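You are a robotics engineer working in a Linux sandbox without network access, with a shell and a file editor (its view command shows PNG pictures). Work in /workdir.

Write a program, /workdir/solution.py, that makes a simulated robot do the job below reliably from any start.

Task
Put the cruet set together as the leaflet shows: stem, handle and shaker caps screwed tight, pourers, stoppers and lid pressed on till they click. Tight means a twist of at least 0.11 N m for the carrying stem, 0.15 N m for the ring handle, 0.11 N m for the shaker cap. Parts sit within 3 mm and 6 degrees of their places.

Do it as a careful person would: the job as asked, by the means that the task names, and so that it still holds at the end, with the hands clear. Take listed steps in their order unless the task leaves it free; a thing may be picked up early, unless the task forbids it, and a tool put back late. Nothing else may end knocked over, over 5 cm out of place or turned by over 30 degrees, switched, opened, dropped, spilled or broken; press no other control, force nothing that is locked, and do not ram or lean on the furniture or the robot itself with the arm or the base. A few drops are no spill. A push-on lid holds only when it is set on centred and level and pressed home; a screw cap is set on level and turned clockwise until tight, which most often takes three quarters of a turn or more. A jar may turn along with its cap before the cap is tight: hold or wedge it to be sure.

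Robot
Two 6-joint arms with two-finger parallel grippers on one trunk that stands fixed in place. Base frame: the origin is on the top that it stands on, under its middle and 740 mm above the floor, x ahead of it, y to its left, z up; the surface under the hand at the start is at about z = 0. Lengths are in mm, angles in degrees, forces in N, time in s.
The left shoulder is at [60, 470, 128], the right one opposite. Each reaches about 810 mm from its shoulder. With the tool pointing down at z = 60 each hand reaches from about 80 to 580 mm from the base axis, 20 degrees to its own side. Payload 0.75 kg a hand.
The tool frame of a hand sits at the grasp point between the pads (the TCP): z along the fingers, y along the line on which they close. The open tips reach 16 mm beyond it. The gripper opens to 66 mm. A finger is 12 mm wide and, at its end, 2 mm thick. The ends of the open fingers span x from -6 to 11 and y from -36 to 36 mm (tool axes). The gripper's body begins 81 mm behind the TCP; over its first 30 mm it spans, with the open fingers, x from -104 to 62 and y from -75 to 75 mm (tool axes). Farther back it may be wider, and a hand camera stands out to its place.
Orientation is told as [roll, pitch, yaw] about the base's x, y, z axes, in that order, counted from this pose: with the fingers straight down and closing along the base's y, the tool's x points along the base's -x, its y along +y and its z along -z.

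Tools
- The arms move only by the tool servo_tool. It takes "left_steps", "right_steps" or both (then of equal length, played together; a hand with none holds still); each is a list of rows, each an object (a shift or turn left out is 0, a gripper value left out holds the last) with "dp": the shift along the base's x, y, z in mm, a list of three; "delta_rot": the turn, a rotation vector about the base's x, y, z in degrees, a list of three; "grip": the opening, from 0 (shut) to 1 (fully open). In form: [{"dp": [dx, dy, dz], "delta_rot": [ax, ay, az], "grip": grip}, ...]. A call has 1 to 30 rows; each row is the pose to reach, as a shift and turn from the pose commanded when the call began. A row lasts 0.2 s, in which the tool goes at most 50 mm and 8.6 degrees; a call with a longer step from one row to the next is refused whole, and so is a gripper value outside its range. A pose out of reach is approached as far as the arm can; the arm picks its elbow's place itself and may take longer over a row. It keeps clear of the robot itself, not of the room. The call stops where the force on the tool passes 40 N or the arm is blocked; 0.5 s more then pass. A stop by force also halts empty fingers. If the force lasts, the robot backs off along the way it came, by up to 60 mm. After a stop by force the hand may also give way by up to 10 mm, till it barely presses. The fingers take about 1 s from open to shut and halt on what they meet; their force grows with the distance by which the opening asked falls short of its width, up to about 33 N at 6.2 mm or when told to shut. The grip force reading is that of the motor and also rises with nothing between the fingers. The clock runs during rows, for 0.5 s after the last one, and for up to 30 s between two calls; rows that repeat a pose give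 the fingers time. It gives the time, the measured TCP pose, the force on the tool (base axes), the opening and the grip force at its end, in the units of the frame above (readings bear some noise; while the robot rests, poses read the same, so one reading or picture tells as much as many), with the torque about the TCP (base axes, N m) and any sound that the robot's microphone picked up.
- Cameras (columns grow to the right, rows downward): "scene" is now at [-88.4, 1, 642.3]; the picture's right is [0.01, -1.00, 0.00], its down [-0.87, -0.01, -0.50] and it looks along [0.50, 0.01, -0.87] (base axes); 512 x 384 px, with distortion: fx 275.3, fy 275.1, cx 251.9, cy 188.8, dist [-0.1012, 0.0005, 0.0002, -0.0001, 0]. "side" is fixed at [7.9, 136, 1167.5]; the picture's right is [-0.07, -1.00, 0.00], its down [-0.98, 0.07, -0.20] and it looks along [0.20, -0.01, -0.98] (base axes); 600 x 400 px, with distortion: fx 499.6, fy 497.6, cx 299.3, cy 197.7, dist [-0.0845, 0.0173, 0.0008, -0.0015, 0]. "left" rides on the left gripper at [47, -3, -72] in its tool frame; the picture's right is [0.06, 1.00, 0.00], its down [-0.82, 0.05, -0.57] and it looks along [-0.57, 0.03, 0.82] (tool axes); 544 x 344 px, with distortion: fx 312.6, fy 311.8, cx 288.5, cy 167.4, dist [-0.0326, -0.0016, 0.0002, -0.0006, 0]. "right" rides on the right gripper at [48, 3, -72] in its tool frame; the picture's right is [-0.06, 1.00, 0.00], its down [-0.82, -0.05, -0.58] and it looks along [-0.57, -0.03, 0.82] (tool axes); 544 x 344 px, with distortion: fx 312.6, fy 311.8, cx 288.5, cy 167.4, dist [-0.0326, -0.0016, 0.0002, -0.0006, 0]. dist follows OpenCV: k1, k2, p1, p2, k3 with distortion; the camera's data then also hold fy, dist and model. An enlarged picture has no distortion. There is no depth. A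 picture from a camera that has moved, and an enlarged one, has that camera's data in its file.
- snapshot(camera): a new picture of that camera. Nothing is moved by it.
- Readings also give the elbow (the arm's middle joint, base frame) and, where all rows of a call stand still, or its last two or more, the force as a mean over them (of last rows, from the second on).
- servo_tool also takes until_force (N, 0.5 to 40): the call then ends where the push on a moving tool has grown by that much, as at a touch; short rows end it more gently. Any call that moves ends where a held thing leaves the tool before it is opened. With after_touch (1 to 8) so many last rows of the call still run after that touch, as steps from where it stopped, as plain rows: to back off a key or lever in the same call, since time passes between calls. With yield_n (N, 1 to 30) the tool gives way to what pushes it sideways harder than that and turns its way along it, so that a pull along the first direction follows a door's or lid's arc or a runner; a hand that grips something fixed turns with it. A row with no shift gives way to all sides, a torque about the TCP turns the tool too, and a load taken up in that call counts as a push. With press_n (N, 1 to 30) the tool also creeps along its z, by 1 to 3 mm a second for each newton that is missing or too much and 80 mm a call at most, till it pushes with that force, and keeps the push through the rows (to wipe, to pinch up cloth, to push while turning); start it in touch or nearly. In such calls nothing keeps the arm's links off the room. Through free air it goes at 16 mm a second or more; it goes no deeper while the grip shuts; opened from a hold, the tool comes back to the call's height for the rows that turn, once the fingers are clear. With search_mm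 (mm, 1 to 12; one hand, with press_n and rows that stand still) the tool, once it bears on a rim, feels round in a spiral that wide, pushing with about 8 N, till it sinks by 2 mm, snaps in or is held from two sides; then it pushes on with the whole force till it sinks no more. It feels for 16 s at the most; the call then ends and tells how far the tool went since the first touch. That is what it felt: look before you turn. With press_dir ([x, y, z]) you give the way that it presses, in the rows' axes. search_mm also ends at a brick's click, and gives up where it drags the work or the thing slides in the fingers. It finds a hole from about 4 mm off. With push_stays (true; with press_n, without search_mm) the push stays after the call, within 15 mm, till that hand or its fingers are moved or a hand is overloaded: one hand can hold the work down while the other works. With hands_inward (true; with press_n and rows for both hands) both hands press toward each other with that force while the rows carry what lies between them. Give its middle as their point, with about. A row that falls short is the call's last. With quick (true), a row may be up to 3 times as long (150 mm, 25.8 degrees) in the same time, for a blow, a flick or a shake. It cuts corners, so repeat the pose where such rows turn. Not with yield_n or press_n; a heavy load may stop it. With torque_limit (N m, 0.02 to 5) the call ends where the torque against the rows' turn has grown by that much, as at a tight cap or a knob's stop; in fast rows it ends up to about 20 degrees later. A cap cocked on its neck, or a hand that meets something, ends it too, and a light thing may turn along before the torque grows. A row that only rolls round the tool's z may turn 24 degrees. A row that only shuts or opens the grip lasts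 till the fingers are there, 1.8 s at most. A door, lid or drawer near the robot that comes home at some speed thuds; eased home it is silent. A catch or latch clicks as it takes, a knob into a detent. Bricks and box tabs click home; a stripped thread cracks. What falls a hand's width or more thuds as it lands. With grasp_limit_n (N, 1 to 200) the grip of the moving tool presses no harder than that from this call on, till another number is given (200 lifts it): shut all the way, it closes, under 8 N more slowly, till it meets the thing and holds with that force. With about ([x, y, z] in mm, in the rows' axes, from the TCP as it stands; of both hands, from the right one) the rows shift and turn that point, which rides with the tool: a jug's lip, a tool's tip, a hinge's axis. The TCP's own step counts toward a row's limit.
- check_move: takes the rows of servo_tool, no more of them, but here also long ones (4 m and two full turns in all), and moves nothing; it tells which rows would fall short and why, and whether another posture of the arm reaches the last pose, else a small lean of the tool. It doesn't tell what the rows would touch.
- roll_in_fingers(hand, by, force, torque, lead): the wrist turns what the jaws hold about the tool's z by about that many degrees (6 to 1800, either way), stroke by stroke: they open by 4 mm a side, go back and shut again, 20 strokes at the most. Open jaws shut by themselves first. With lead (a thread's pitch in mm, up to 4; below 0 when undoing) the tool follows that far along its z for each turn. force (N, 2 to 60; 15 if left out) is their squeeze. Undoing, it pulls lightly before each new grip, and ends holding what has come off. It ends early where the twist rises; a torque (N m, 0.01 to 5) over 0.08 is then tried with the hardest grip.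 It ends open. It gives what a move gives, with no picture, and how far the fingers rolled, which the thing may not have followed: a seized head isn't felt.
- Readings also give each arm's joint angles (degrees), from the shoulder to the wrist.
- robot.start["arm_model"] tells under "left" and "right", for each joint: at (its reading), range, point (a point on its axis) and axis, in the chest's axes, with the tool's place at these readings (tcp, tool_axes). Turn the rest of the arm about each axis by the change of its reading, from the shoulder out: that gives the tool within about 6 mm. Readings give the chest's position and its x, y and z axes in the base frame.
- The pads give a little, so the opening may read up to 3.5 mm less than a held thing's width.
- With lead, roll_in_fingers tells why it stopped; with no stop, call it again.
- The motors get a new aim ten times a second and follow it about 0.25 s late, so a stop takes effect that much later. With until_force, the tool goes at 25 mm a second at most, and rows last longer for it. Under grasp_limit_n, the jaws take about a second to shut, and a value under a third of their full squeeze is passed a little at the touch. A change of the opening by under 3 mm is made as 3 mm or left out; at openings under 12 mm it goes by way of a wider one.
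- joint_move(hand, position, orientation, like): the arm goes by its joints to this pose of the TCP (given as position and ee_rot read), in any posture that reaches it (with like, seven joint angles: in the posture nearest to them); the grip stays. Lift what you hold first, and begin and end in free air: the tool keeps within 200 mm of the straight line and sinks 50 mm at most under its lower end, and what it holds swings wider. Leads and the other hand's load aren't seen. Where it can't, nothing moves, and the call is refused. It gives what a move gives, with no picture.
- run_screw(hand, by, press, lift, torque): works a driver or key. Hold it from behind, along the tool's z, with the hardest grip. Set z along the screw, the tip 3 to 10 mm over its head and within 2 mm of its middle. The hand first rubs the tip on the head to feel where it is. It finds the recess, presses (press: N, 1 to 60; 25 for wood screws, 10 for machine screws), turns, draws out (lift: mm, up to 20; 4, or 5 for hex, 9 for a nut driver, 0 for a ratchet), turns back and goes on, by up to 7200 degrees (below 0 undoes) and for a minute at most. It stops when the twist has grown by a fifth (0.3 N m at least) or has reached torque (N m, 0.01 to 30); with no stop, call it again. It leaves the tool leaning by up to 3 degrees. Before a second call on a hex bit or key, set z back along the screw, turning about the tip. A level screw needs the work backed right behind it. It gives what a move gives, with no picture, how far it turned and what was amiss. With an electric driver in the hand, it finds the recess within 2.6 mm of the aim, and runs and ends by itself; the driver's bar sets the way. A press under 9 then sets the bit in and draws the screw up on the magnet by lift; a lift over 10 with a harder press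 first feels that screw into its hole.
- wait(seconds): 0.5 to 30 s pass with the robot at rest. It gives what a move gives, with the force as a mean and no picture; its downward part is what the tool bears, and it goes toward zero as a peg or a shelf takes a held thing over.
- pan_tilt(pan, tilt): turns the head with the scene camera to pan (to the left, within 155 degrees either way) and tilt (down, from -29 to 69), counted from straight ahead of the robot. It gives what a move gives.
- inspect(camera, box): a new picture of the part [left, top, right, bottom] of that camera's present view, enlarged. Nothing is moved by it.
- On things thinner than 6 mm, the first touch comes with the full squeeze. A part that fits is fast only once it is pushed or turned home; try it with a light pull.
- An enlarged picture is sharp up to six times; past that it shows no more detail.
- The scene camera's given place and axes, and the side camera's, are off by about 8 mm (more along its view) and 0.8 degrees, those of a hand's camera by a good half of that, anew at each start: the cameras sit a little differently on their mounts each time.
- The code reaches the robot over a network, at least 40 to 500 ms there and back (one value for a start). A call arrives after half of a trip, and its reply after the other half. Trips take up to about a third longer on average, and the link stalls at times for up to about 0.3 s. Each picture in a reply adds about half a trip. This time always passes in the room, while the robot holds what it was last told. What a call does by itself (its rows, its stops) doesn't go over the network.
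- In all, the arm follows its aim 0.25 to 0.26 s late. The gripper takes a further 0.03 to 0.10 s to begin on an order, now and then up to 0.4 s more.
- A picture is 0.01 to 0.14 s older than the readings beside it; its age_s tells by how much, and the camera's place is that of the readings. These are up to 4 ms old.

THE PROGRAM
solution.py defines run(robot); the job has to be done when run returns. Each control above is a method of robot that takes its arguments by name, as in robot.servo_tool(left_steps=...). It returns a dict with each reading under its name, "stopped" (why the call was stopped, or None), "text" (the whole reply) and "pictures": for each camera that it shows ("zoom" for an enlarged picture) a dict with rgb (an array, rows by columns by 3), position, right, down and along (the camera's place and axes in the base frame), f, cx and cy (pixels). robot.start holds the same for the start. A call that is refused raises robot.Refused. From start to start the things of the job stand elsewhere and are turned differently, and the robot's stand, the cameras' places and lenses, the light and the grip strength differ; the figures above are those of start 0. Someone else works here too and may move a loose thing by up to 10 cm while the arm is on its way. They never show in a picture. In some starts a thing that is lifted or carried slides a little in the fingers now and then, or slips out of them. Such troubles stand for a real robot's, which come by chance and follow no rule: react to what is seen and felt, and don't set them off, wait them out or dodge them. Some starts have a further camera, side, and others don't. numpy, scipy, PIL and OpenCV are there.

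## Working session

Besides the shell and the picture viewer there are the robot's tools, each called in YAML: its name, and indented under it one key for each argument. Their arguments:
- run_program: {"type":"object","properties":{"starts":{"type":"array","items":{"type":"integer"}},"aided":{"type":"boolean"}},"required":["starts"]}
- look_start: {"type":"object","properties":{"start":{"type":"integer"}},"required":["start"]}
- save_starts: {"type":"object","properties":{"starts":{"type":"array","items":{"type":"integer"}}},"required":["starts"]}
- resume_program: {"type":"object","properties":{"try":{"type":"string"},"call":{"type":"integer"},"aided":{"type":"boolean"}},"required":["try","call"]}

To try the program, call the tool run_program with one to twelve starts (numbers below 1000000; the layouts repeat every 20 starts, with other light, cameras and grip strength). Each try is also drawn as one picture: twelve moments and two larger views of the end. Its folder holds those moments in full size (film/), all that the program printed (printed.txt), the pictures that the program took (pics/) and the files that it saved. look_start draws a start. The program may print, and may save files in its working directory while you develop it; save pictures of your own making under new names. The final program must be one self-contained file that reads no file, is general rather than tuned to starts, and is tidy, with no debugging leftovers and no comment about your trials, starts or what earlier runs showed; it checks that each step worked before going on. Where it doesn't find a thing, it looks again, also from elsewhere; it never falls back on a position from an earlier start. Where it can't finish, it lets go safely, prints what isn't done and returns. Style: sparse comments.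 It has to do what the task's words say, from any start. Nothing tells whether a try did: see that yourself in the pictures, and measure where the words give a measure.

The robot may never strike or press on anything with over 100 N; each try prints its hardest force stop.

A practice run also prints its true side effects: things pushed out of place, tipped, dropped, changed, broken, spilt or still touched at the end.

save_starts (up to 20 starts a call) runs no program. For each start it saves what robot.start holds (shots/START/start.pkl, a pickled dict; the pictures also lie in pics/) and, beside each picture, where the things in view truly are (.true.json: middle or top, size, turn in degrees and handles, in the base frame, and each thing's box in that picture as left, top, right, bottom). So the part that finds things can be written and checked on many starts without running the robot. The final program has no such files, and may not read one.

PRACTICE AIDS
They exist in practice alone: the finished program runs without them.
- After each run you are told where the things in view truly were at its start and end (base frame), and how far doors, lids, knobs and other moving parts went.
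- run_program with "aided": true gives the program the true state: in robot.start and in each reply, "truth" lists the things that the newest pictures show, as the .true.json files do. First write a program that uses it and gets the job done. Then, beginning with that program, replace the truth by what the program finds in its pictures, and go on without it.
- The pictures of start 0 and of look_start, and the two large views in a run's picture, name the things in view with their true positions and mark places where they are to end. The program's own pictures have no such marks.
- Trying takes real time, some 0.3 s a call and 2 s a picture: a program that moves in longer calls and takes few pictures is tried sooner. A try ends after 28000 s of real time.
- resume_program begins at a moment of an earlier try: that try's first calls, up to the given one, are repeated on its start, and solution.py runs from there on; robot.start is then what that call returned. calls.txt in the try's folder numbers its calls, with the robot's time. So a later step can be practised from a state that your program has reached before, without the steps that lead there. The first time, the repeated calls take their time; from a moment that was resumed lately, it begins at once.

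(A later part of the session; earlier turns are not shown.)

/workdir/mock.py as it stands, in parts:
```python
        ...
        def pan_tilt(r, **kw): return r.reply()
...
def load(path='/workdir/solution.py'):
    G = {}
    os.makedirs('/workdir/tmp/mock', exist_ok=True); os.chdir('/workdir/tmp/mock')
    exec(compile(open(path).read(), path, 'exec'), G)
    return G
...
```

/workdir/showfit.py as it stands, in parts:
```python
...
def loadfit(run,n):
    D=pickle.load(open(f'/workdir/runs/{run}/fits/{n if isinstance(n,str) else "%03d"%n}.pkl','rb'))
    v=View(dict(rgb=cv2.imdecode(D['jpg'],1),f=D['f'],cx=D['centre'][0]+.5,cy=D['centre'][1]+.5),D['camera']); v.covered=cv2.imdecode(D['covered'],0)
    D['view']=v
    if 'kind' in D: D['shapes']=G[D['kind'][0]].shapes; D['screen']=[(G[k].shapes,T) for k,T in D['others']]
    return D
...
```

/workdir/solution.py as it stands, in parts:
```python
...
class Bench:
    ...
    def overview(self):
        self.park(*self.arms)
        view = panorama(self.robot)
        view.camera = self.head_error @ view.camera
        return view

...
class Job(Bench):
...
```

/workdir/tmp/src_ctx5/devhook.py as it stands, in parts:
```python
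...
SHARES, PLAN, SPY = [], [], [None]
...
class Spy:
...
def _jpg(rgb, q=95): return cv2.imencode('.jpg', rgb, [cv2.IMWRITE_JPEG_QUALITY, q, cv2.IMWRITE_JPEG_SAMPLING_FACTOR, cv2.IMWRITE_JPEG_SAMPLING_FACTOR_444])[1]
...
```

View /workdir/tmp/a.png

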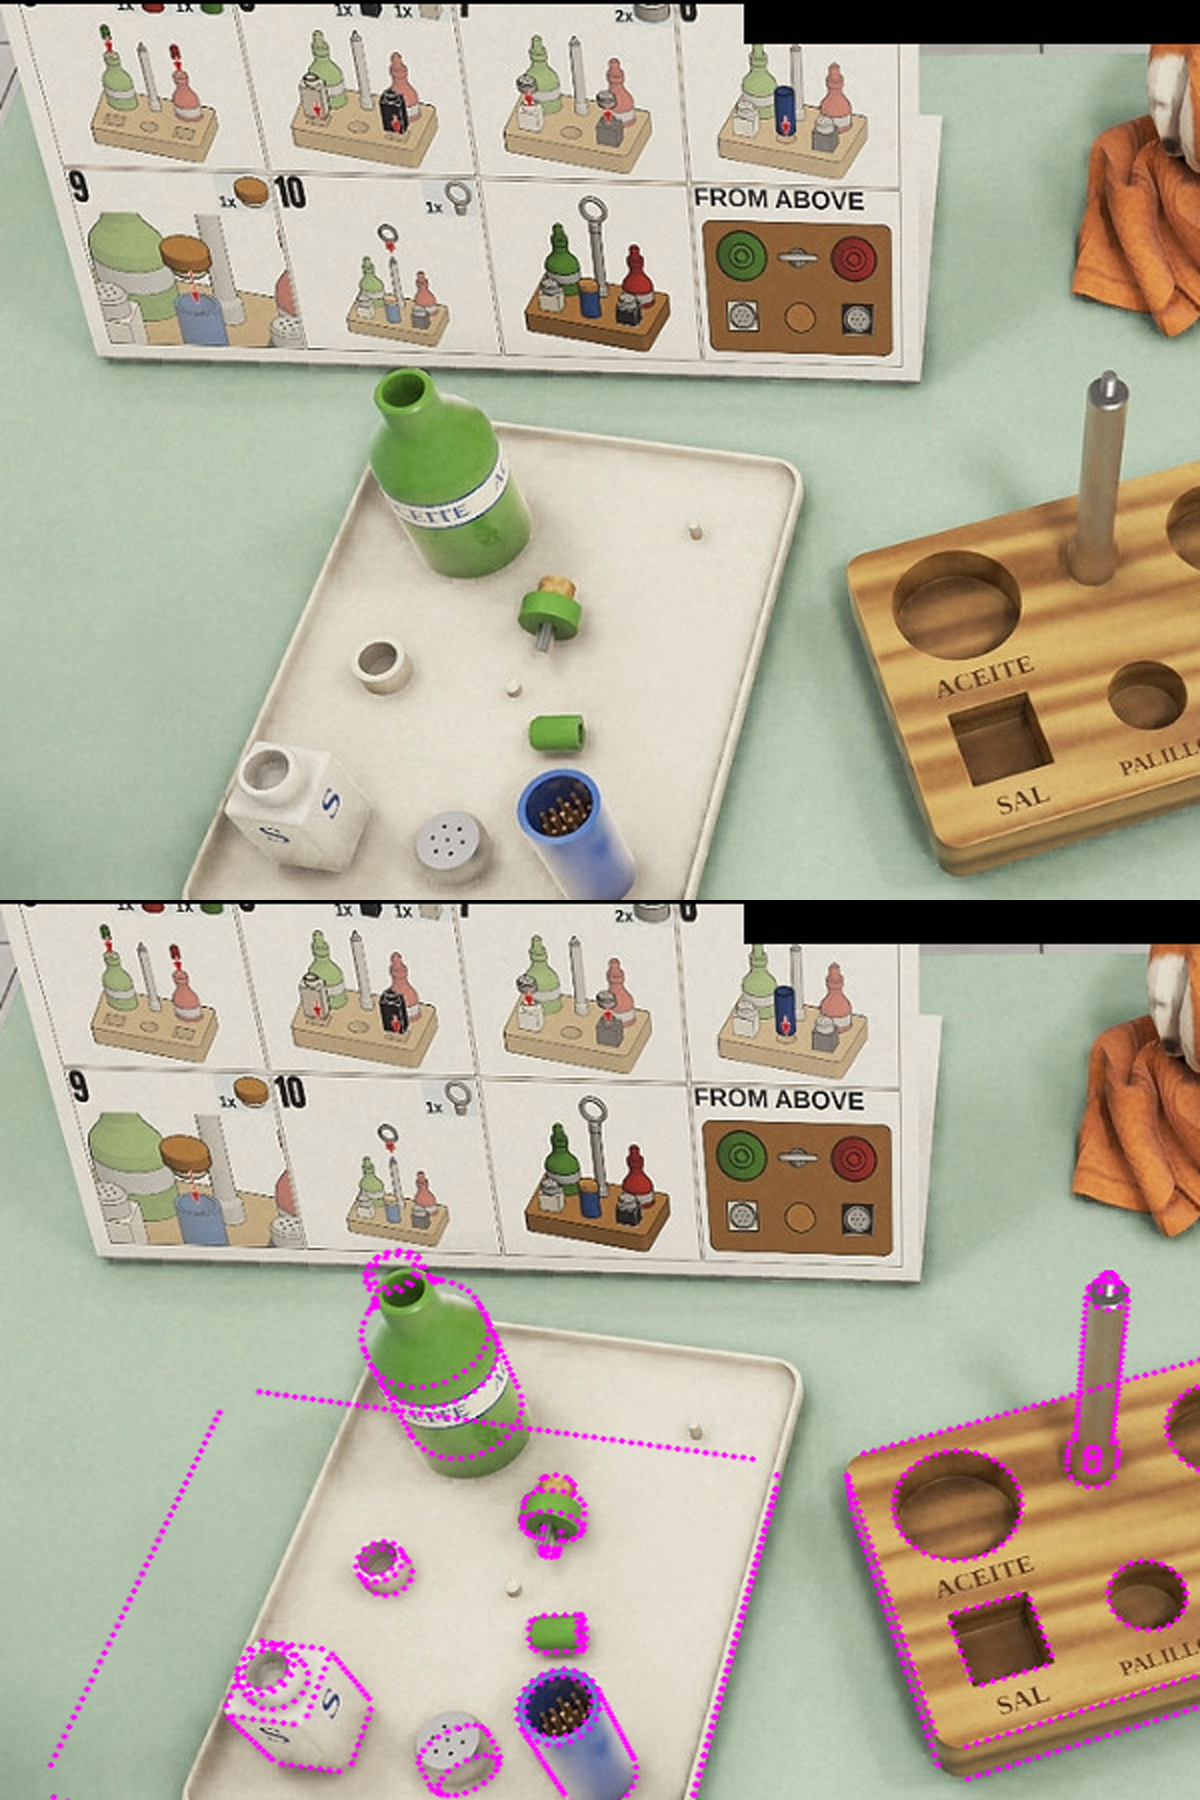

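View /workdir/tmp/b.png

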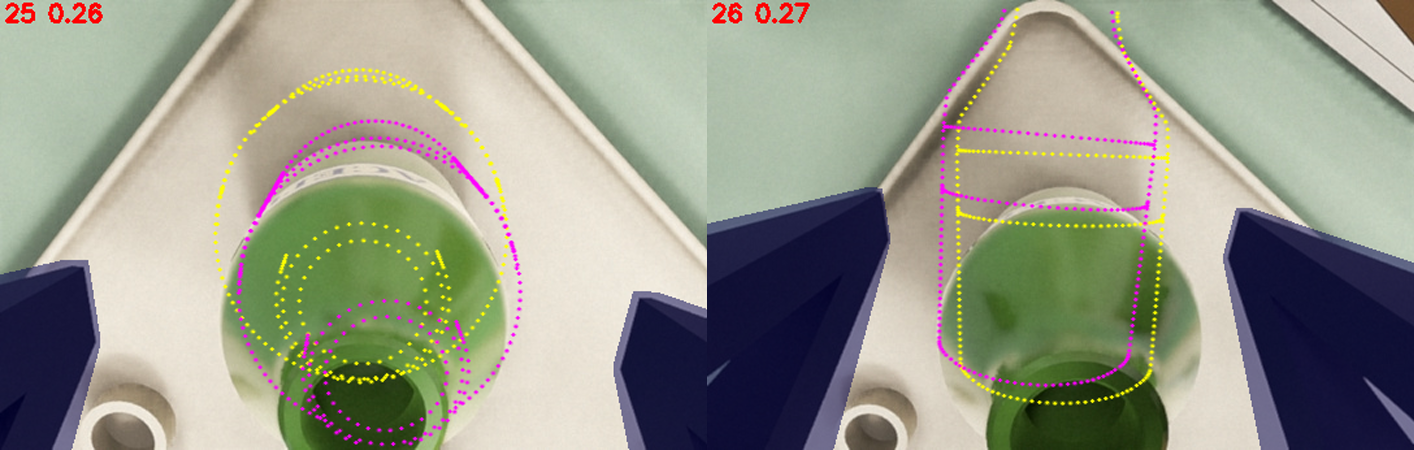

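```bash
cd /workdir && ls tmp/*.py | head -50; ls exp; cat > tmp/x.py <<'EOF'
from showfit import *
import glob
D=loadfit('024_start187','s0160')
for k,v in D['truth'].items(): print(k,[{a:b for a,b in t.items() if a in('centre','size','yaw','tilt','foot_top_z')} for t in v])
for d in sorted(glob.glob('runs/02[034]_*')): print(d, sorted(os.path.basename(f) for f in glob.glob(d+'/fits/s*'))[:3])
T=pickle.load(open('runs/019_start127/tiles.pkl','rb')); print(type(T), T.keys() if isinstance(T,dict) else len(T))
EOF
python3 - < tmp/x.py; cat mock.py | head -80
```

```text
tmp/c.py
tmp/crop.py
tmp/d.py
tmp/d2.py
tmp/ed.py
tmp/f.py
tmp/f1.py
tmp/f2.py
tmp/f3.py
tmp/f4.py
tmp/f5.py
tmp/f6.py
tmp/f7.py
tmp/g.py
tmp/g1.py
tmp/g2.py
tmp/h1.py
tmp/h2.py
tmp/h3.py
tmp/kin_old.py
tmp/m.py
tmp/m1.py
tmp/m2.py
tmp/s0.py
tmp/s1.py
tmp/s2.py
tmp/x.py
base0.py
e1.py
e10.py
e11.py
e12.py
e13.py
e14.py
e15.py
e16.py
e2.py
e3.py
e4.py
e5.py
e6.py
e7.py
e8.py
e9.py
f1.py
f2.py
cruet block [{'centre': [278.0, -53.0, 23.0], 'size': [210.0, 150.0, 46.0], 'yaw': -72.0, 'tilt': 0, 'foot_top_z': [0.0, 46.0]}]
oil cruet [{'centre': [355.0, 248.0, 57.0], 'size': [55.0, 55.0, 105.0], 'yaw': -100.0, 'tilt': 0, 'foot_top_z': [4.0, 109.0]}]
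vinegar cruet [{'centre': [365.0, -357.0, 50.0], 'size': [49.0, 49.0, 92.0], 'yaw': -89.0, 'tilt': 0, 'foot_top_z': [4.0, 96.0]}]
salt shaker [{'centre': [200.0, 290.0, 35.0], 'size': [34.0, 34.0, 62.0], 'yaw': -100.0, 'tilt': 0, 'foot_top_z': [4.0, 66.0]}]
pepper shaker [{'centre': [205.0, -374.0, 35.0], 'size': [34.0, 34.0, 62.0], 'yaw': -89.0, 'tilt': 0, 'foot_top_z': [4.0, 66.0]}]
toothpick pot [{'centre': [179.0, 170.0, 39.0], 'size': [33.0, 33.0, 70.0], 'yaw': -100.0, 'tilt': 0, 'foot_top_z': [4.0, 74.0]}]
carrying stem [{'centre': [313.0, -42.0, 100.0], 'size': [22.0, 22.0, 130.0], 'yaw': -172.0, 'tilt': 0, 'foot_top_z': [35.0, 165.0]}]
ring handle [{'centre': [379.0, -257.0, 34.0], 'size': [46.0, 18.0, 60.0], 'yaw': -89.0, 'tilt': 0, 'foot_top_z': [4.0, 64.0]}]
oil pourer [{'centre': [299.0, 202.0, 17.0], 'size': [27.0, 27.0, 37.0], 'yaw': 87.0, 'tilt': 92, 'foot_top_z': [-2.0, 37.0]}]
oil stopper [{'centre': [243.0, 194.0, 12.0], 'size': [16.0, 16.0, 22.0], 'yaw': 1.0, 'tilt': 90, 'foot_top_z': [2.0, 22.0]}]
vinegar pourer [{'centre': [307.0, -342.0, 17.0], 'size': [27.0, 27.0, 37.0], 'yaw': 80.0, 'tilt': 92, 'foot_top_z': [3.0, 31.0]}]
vinegar stopper [{'centre': [250.0, -300.0, 12.0], 'size': [16.0, 16.0, 22.0], 'yaw': -58.0, 'tilt': 90, 'foot_top_z': [4.0, 20.0]}]
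shaker cap [{'centre': [190.0, 231.0, 11.0], 'size': [31.0, 31.0, 14.0], 'yaw': -100.0, 'tilt': 0, 'foot_top_z': [4.0, 19.0]}, {'centre': [204.0, -314.0, 11.0], 'size': [31.0, 31.0, 14.0], 'yaw': -89.0, 'tilt': 0, 'foot_top_z': [4.0, 19.0]}]
toothpick lid [{'centre': [204.0, -252.0, 14.0], 'size': [34.0, 34.0, 19.0], 'yaw': -89.0, 'tilt': 0, 'foot_top_z': [4.0, 23.0]}]
parts tray [{'centre': [289.0, -313.0, 9.0], 'size': [210.0, 270.0, 17.0], 'yaw': -89.0, 'tilt': 0, 'foot_top_z': [0.0, 17.0]}]
leaflet [{'centre': [551.0, 242.0, 133.0], 'size': [420.0, 193.0, 265.0], 'yaw': -93.0, 'tilt': 0, 'foot_top_z': [0.0, 265.0]}]
runs/020_start140 ['s0011.pkl', 's0050.pkl', 's0056.pkl']
runs/020_start142 ['s0011.pkl', 's0050.pkl', 's0056.pkl']
runs/020_start153 ['s0011.pkl', 's0050.pkl', 's0056.pkl']
runs/020_start155 ['s0011.pkl', 's0048.pkl', 's0054.pkl']
runs/023_start160 ['s0011.pkl', 's0050.pkl', 's0056.pkl']
runs/023_start162 ['s0011.pkl', 's0050.pkl', 's0056.pkl']
runs/023_start173 ['s0011.pkl', 's0050.pkl', 's0056.pkl']
runs/023_start175 ['s0011.pkl', 's0048.pkl', 's0054.pkl']
runs/024_start181 ['s0011.pkl', 's0050.pkl', 's0056.pkl']
runs/024_start183 ['s0011.pkl', 's0047.pkl', 's0053.pkl']
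runs/024_start184 ['s0011.pkl', 's0050.pkl', 's0056.pkl']
runs/024_start185 ['s0011.pkl', 's0050.pkl', 's0056.pkl']
runs/024_start186 ['s0011.pkl', 's0050.pkl', 's0056.pkl']
runs/024_start187 ['s0011.pkl', 's0048.pkl', 's0054.pkl']
runs/024_start189 ['s0011.pkl', 's0050.pkl', 's0056.pkl']
runs/024_start190 ['s0011.pkl', 's0050.pkl', 's0056.pkl']
runs/024_start194 ['s0011.pkl', 's0050.pkl', 's0056.pkl']
runs/024_start196 ['s0011.pkl', 's0050.pkl', 's0056.pkl']
runs/024_start198 ['s0011.pkl', 's0050.pkl', 's0056.pkl']
runs/024_start199 ['s0011.pkl', 's0050.pkl', 's0056.pkl']
<class 'dict'> dict_keys(['tiles', 'start', 'head', 'truth'])
"""Kinematic stand-in for the robot: tests planning and flow without pictures."""
import pickle, json, numpy as np, os, time, traceback
from dev import truth
def make(G, s, seed=None):
    globals().update({k: v for k, v in G.items() if not k.startswith('_') and k not in ('truth',)})
    rng = np.random.default_rng(seed or 0)
    class R:
        class Refused(Exception): pass
        def __init__(r):
            r.start = pickle.load(open(f'/workdir/shots/{s}/start.pkl', 'rb'))
            r.T = {h: read_pose(r.start, h) for h in SIDE}; r.w = {h: 66. for h in SIDE}; r.t = 0; r.calls = 0; r.pics = 0
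            r.C = {h: inv(r.T[h]) @ camera_frame(r.start['pictures'][h]) for h in SIDE}; r.want = 20; r.job = None; r.part = None
        def reply(r):
            d = {'stopped': None, 'text': 'heard: snap' if r.part and not r.job.arms[0].load and not r.job.arms[1].load and min(r.w.values()) < 14 else '', 't': round(r.t, 1)}
            tw = 0.5 if r.part and r.part.kind in THREADS and r.part.turned > THREADS[r.part.kind][0] else 0.1
            for h in SIDE:
                d.update({h + '_position': r.T[h][:3, 3].round(2).tolist(), h + '_ee_rot': Rotation.from_matrix(r.T[h][:3, :3] @ DOWN).as_euler('xyz', degrees=True).round(2).tolist(),
                          h + '_width': r.w[h], h + '_contact_force': [0, 0, 0], h + '_torque': [0, 0, tw], h + '_grip_force': 0, h + '_joint angles': [0] * 7})
            return d
        def pan_tilt(r, **kw): return r.reply()
        def servo_tool(r, **kw):
            r.calls += 1
            for h in SIDE:
                rows = kw.get(h + '_steps')
                if not rows: continue
                assert len(rows) <= 30
                T0 = prev = r.T[h]; w0 = r.w[h]
                for row in rows:
                    T = step_pose(T0, np.r_[row.get('dp', [0, 0, 0]), row.get('delta_rot', [0, 0, 0])])
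                    assert np.linalg.norm(T[:3, 3] - prev[:3, 3]) < 50 and np.linalg.norm(turn_of(T @ inv(prev))) < 8.6, 'row too long'
                    prev = T; r.t += .2
                    if 'grip' in row: r.w[h] = row['grip'] * 66 if row['grip'] else r.want * (len(rows) > 1)
                r.T[h] = prev; r.t += .5
            return r.reply()
        def joint_move(r, hand, position, orientation, like):
            r.T[hand] = frame(position, Rotation.from_euler('xyz', orientation, degrees=True).as_matrix() @ DOWN); r.t += 1
            return r.reply()
        def inspect(r, camera, box):
            r.pics += 1
            p = dict(r.start['pictures'][camera])
            if camera in SIDE:
                C = r.T[camera] @ r.C[camera]; p.update(position=C[:3, 3], right=C[:3, 0], down=C[:3, 1], along=C[:3, 2])
            return {'pictures': {'zoom': p}, 'stopped': None, 'text': ''}
    G['refine'] = lambda views, shapes, guess, prior, others=(), search=0., start=None: G['Fit'](guess, 1., 200, np.eye(6) * 10)
    G['Arm'].aim_for = lambda arm, T, force=0: T
    robot = R(); grip = G.setdefault('_grip', Job.grip); mount = G.setdefault('_mount', Job.mount)
    def wrapped(job, arm, part, width):
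        robot.want = width - 1.5; return grip(job, arm, part, width)
    Job.grip = wrapped
    def mounted(job, part):
        robot.part = part; return mount(job, part)
    Job.mount = mounted
    Job.overview = lambda job: (job.park(*job.arms), setattr(robot, 'pics', robot.pics + 6))
    Job.survey = lambda job, view: None
    def prepare(job):
        robot.job = job; job.overview()
        names = {'carrying stem': 'stem', 'toothpick pot': 'pot', 'toothpick lid': 'lid', 'ring handle': 'ring'}; lying = []
        for t in truth(s):
            c = np.array(t['centre'], float); n = names.get(t['name'], t['name'])
            if n == 'cruet block': job.block.pose = standing([*c[:2], 0], t['yaw'] if seed is None else rng.uniform(0, 360))
            if n == 'shaker cap': n = 'salt cap' if c[1] > 0 else 'pepper cap'
            if n in job.parts:
                p = job.parts[n]; p.pose = standing([*c[:2], 5 if p.kind in POURERS else 4], t['yaw'])
                if t['tilt'] > 20: lying.append(p)
        for k, (names, d) in enumerate(((('stem', 'pot', 'salt shaker', 'oil cruet'), (1.5, 4.5)), (('ring', 'lid', 'pepper shaker', 'vinegar cruet'), (2, -3)))):
            c = np.mean([job.parts[n].pose[:2, 3] for n in names], axis=0) + d
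            job.trays[k].pose = standing([*c, 0], bearing(job.parts[names[2]].pose[:, 0]) + 90)
            job.cups[k].pose = job.trays[k].pose @ frame([-5, 60 - 120 * k, 4])
        for p in lying:
            spot = np.r_[p.pose[:2, 3], 4]; room = job.room(p, *job.trays, *[q for q in lying if q.upright])
            room.prisms = room.prisms[room.prisms[:, 6] > 0]
            opts = [shifted(T, spot) for T in stances(p.kind, True)[1:]]
            p.pose = max(opts, key=lambda T: min(room.clearance(apply(T, p.kind.points)), 1) + rng.uniform(0, .5))
        job.calibrate()
    Job.prepare = prepare
    return robot
def load(path='/workdir/solution.py'):
    G = {}
    os.makedirs('/workdir/tmp/mock', exist_ok=True); os.chdir('/workdir/tmp/mock')
    exec(compile(open(path).read(), path, 'exec'), G)
```

```bash
cd /workdir && awk '/CHECKPOINT salt_shaker/,0' runs/024_start186/trace.txt | cut -c1-260 | head -50
```

```text
CHECKPOINT salt_shaker call 420 t 630.1
#421 t=635.1 servo_tool right n=22 [[-46.8, -441.5, 47.6], [-3.8, -1.2, -20.0]]  -> p=[261.0, -538.3, 242.4] r=[1.2, -2.8, -20.0] F=[4.8, -0.7, 3.3] M=[-0.02, 0.13, -0.09] w=0.0 g=26.6 
   survey block 0.83
   survey tray 0.96
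   survey tray 0.97
   survey oilcr=0.75 oilpo=0.61 oilst=0.51 vincr=0.83 vinpo=0.74 vinst=0.54 potpo=0.65 pepsh=0.67 lidli=0.69 stest=0.77 rinri=0.86 salca=0.71 pepca=0.78 salsh=0.63
   survey cup 0.83 [ 2.2 61.9  4. ]
   survey cup 0.71 [-4.2 60.8  4. ]
SURVEY call 427 t 635.1 cpu 1.7 unknown [] off [('block', '<block 273,-42 z0-46 y-91 t0 err [-4.4 -3.9 -0. ]>'), ('stem', '<stem 309,-43 z35-165 y-140 t0 err [-4.4 -3.9 -0. ]>'), ('oil cruet', '<oil cruet 311,21 z13-118 y33 t0 err [-4.5 -5.  -0.5]>'), ('vinega
CHOOSE salt shaker left 1.4 1.4 15 [ 186.9  247.6   58.5 -175.3   -0.    15. ] False
#428 t=644.5 servo_tool left n=30 [[-53.7, -302.3, -142.4], [-24.1, -9.8, 160.7]]  -> p=[192.8, 248.5, 100.0] r=[0.3, 17.3, -173.9] F=[0.9, 0.2, 2.6] M=[-0.04, 0.04, 0.07] w=0.0 g=25.5 
#429 t=646.1 servo_tool left n=1 [1.0]  -> p=[192.8, 249.2, 98.2] r=[-0.4, 17.2, -174.4] F=[0.6, -1.3, 1.7] M=[0.1, 0.07, 0.12] w=63.9 g=0.1 
   fit 67 SHAKER call 430 share 0.64 n 267 moved [ 0.4  0.5 -0.2  0.  -0.4 -0.8] at [191.9 248.5   3.7]
   found [ 0.1  0.5 -0.2  0.   0.  -0.8] <salt shaker 194,250 z4-66 y-86 t0 err [-2.4 -1.5 -0.3]>
#431 t=647.4 servo_tool left n=1 [0.6]  -> p=[192.4, 249.4, 97.8] r=[-0.5, 17.0, -174.7] F=[-0.1, -1.3, 0.5] M=[-0.03, -0.03, 0.09] w=42.8 g=0.2 
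#432 t=648.4 servo_tool left n=2 [[1.0, 1.0, -12.3], [-0.1, 0.1, -0.2]]  -> p=[192.2, 248.0, 87.9] r=[-0.2, 17.0, -175.1] F=[1.2, -1.1, 3.3] M=[0.11, 0.08, -0.01] w=42.8 g=0.1 
   settle 0 27.0 [-0.8 -0.7  1.4]
#433 t=649.8 servo_tool left n=4 [[0.8, 0.6, -23.4], [0.0, 0.1, -0.1]]  -> p=[192.4, 248.8, 65.4] r=[-0.2, 17.0, -175.4] F=[-1.4, -2.3, 2.2] M=[0.1, 0.06, -0.03] w=42.8 g=0.0 
   settle 1 5 [-0.2  0.4  1.1]
#434 t=651.0 servo_tool left n=3 [[-0.0, -0.3, -5.6], [0.0, 0.0, -0.0]]  -> p=[192.6, 247.6, 59.7] r=[-0.2, 17.0, -175.3] F=[0.1, -1.2, 3.7] M=[0.13, 0.06, -0.03] w=42.8 g=0.0 
   settle 2 0 [ 0.1 -0.8  0.5]
#435 t=652.4 servo_tool left n=3 [0.0]  -> p=[193.0, 248.1, 58.8] r=[-0.1, 17.1, -175.4] F=[0.1, -3.8, 4.2] M=[0.17, -0.13, 0.12] w=33.0 g=33.1 
   fit 68 SHAKER call 436 share 0.68 n 273 moved [ 1.2 -0.1  0.4 -0.2 -0.3  0.1] at [192.1 249.7   3.7]
#437 t=654.8 servo_tool left n=8 [[0.9, -3.8, 36.0], [-0.9, -0.4, -0.2]]  -> p=[192.7, 248.8, 87.2] r=[-0.4, 17.0, -175.3] F=[-1.7, 0.4, -6.7] M=[-0.13, -0.11, 0.05] w=33.0 g=32.6 
   fit 69 SHAKER call 438 share 0.70 n 272 moved [-0.1  0.1  0.1  0.   0.1 -0.4] at [190.6 250.1  32.1]
#439 t=657.6 servo_tool left n=20 [[45.0, -225.1, 35.5], [-0.7, -0.3, -4.5]]  -> p=[258.1, 138.9, 145.1] r=[12.1, 28.4, -171.2] F=[0.5, -1.3, 0.1] M=[0.0, 0.03, -0.07] w=0.0 g=22.9 STOP
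     TEXT stopped in row 6 (left hand): the held thing left the tool; the commanded pose is now the measured one
SETBACK the salt shaker has slipped out of the fingers
#440 t=658.6 servo_tool left n=1 [0.2]  -> p=[258.1, 138.9, 145.0] r=[12.1, 28.4, -171.2] F=[0.2, -1.6, 0.4] M=[0.0, 0.0, -0.06] w=9.9 g=0.1 
#441 t=659.4 joint_move left n=1 []  -> p=[257.3, 139.2, 145.0] r=[11.8, 28.2, -171.4] F=[-1.0, 0.9, -4.8] M=[-0.15, -0.07, 0.04] w=9.9 g=0.0 
#442 t=660.4 servo_tool right n=1 [0.2]  -> p=[259.7, -538.1, 241.4] r=[1.2, -2.7, -20.0] F=[-0.1, 0.8, -0.5] M=[-0.03, 0.12, -0.08] w=9.9 g=0.0 
#443 t=664.2 servo_tool left n=16 [[87.2, 272.2, 50.1], [-26.7, 10.1, 104.0]]  -> p=[345.6, 409.3, 199.3] r=[15.8, 5.5, -64.6] F=[2.1, -1.6, -2.8] M=[0.05, -0.04, -0.15] w=9.9 g=0.1 
#444 t=667.8 servo_tool left n=15 [[-99.1, 140.1, 39.4], [-17.0, 0.1, 86.4]]  -> p=[248.5, 548.3, 240.0] r=[2.7, 0.2, 22.4] F=[1.2, 0.2, -4.4] M=[0.14, -0.08, -0.14] w=9.9 g=0.1 
   survey block 0.84
   survey tray 0.96
   survey tray 0.97
   survey oilcr=0.77 oilpo=0.61 oilst=0.52 vincr=0.82 vinpo=0.74 vinst=0.53 potpo=0.65 pepsh=0.67 lidli=0.72 stest=0.76 rinri=0.86 salca=0.71 pepca=0.79 salsh=0.00
   seek salt shaker 0.43 (array([277.5, 218.3,   4.1]), array([ 0., -0.,  1.])) <salt shaker 291,227 z4-38 y-155 t90 err [-13.5  -8.7  14.1]>
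   seek salt shaker 0.73 (array([260.8, 209.6,  21. ]), array([0.9, 0.5, 0. ])) <salt shaker 291,227 z4-38 y-155 t90 err [-2.7 -3.1  0. ]>
   survey cup 0.83 [ 2.2 62.   3.9]
   survey cup 0.67 [-4.3 60.9  4. ]
SURVEY call 450 t 667.8 cpu 11.2 unknown [] off [('block', '<block 273,-42 z0-46 y-91 t0 err [-4.3 -3.9 -0. ]>'), ('stem', '<stem 309,-43 z35-165 y-140 t0 err [-4.3 -4.  -0. ]>'), ('oil cruet', '<oil cruet 311,21 z13-118 y33 t0 err [-4.4 -5.  -0.5]>'), ('vineg
SETBACK neither arm can bring the salt shaker to its place
   survey block 0.84
   survey tray 0.96
   survey tray 0.97
   survey oilcr=0.75 oilpo=0.60 oilst=0.53 vincr=0.82 vinpo=0.74 vinst=0.54 potpo=0.66 pepsh=0.67 lidli=0.71 stest=0.76 rinri=0.85 salca=0.71 pepca=0.79 salsh=0.73
   survey cup 0.83 [ 2.3 62.   4. ]
   survey cup 0.65 [-4.3 60.9  4. ]
SURVEY call 456 t 667.8 cpu 1.6 unknown [] off [('block', '<block 273,-42 z0-46 y-91 t0 err [-4.3 -3.9  0. ]>'), ('stem', '<stem 309,-43 z35-165 y-140 t0 err [-4.4 -4.   0. ]>'), ('oil cruet', '<oil cruet 311,21 z13-118 y33 t0 err [-4.5 -5.  -0.5]>'), ('vinega
```

```bash
cd /workdir && cat > exp/pano.py <<'EOF'


def run(robot):
    robot = SPY[0] = Spy(robot)
    job = Job(robot)
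    robot.pan_tilt(pan=0, tilt=60)
    view = job.overview()
    pickle.dump(dict(jpg=_jpg(view.rgb, 95), f=view.f, centre=view.centre, camera=view.camera, covered=cv2.imencode('.png', view.covered)[1], truth=SPY[0].truth, things=[]), open('fits/s0011.pkl', 'wb'))
EOF
cp solution.py tmp/solution_ctx6_dev.py; cp -r src tmp/src_ctx6; python3 build.py src/devhook.py exp/pano.py; cat build.py
```

```text
1973 lines
import sys,re
mods=['kin','fit','model','arm','plan','see','job']
code=''.join(open(f'/workdir/src/{m}.py').read() for m in mods)
if len(sys.argv)==1:
    code=''.join(l for l in code.splitlines(True) if not re.match(r'\s*log\(',l) and not l.rstrip().endswith('# dev'))
for extra in sys.argv[1:]: code+=open(extra).read()
compile(code,'solution.py','exec')
open('/workdir/solution.py','w').write(code)
print(len(code.split('\n')),'lines')
```

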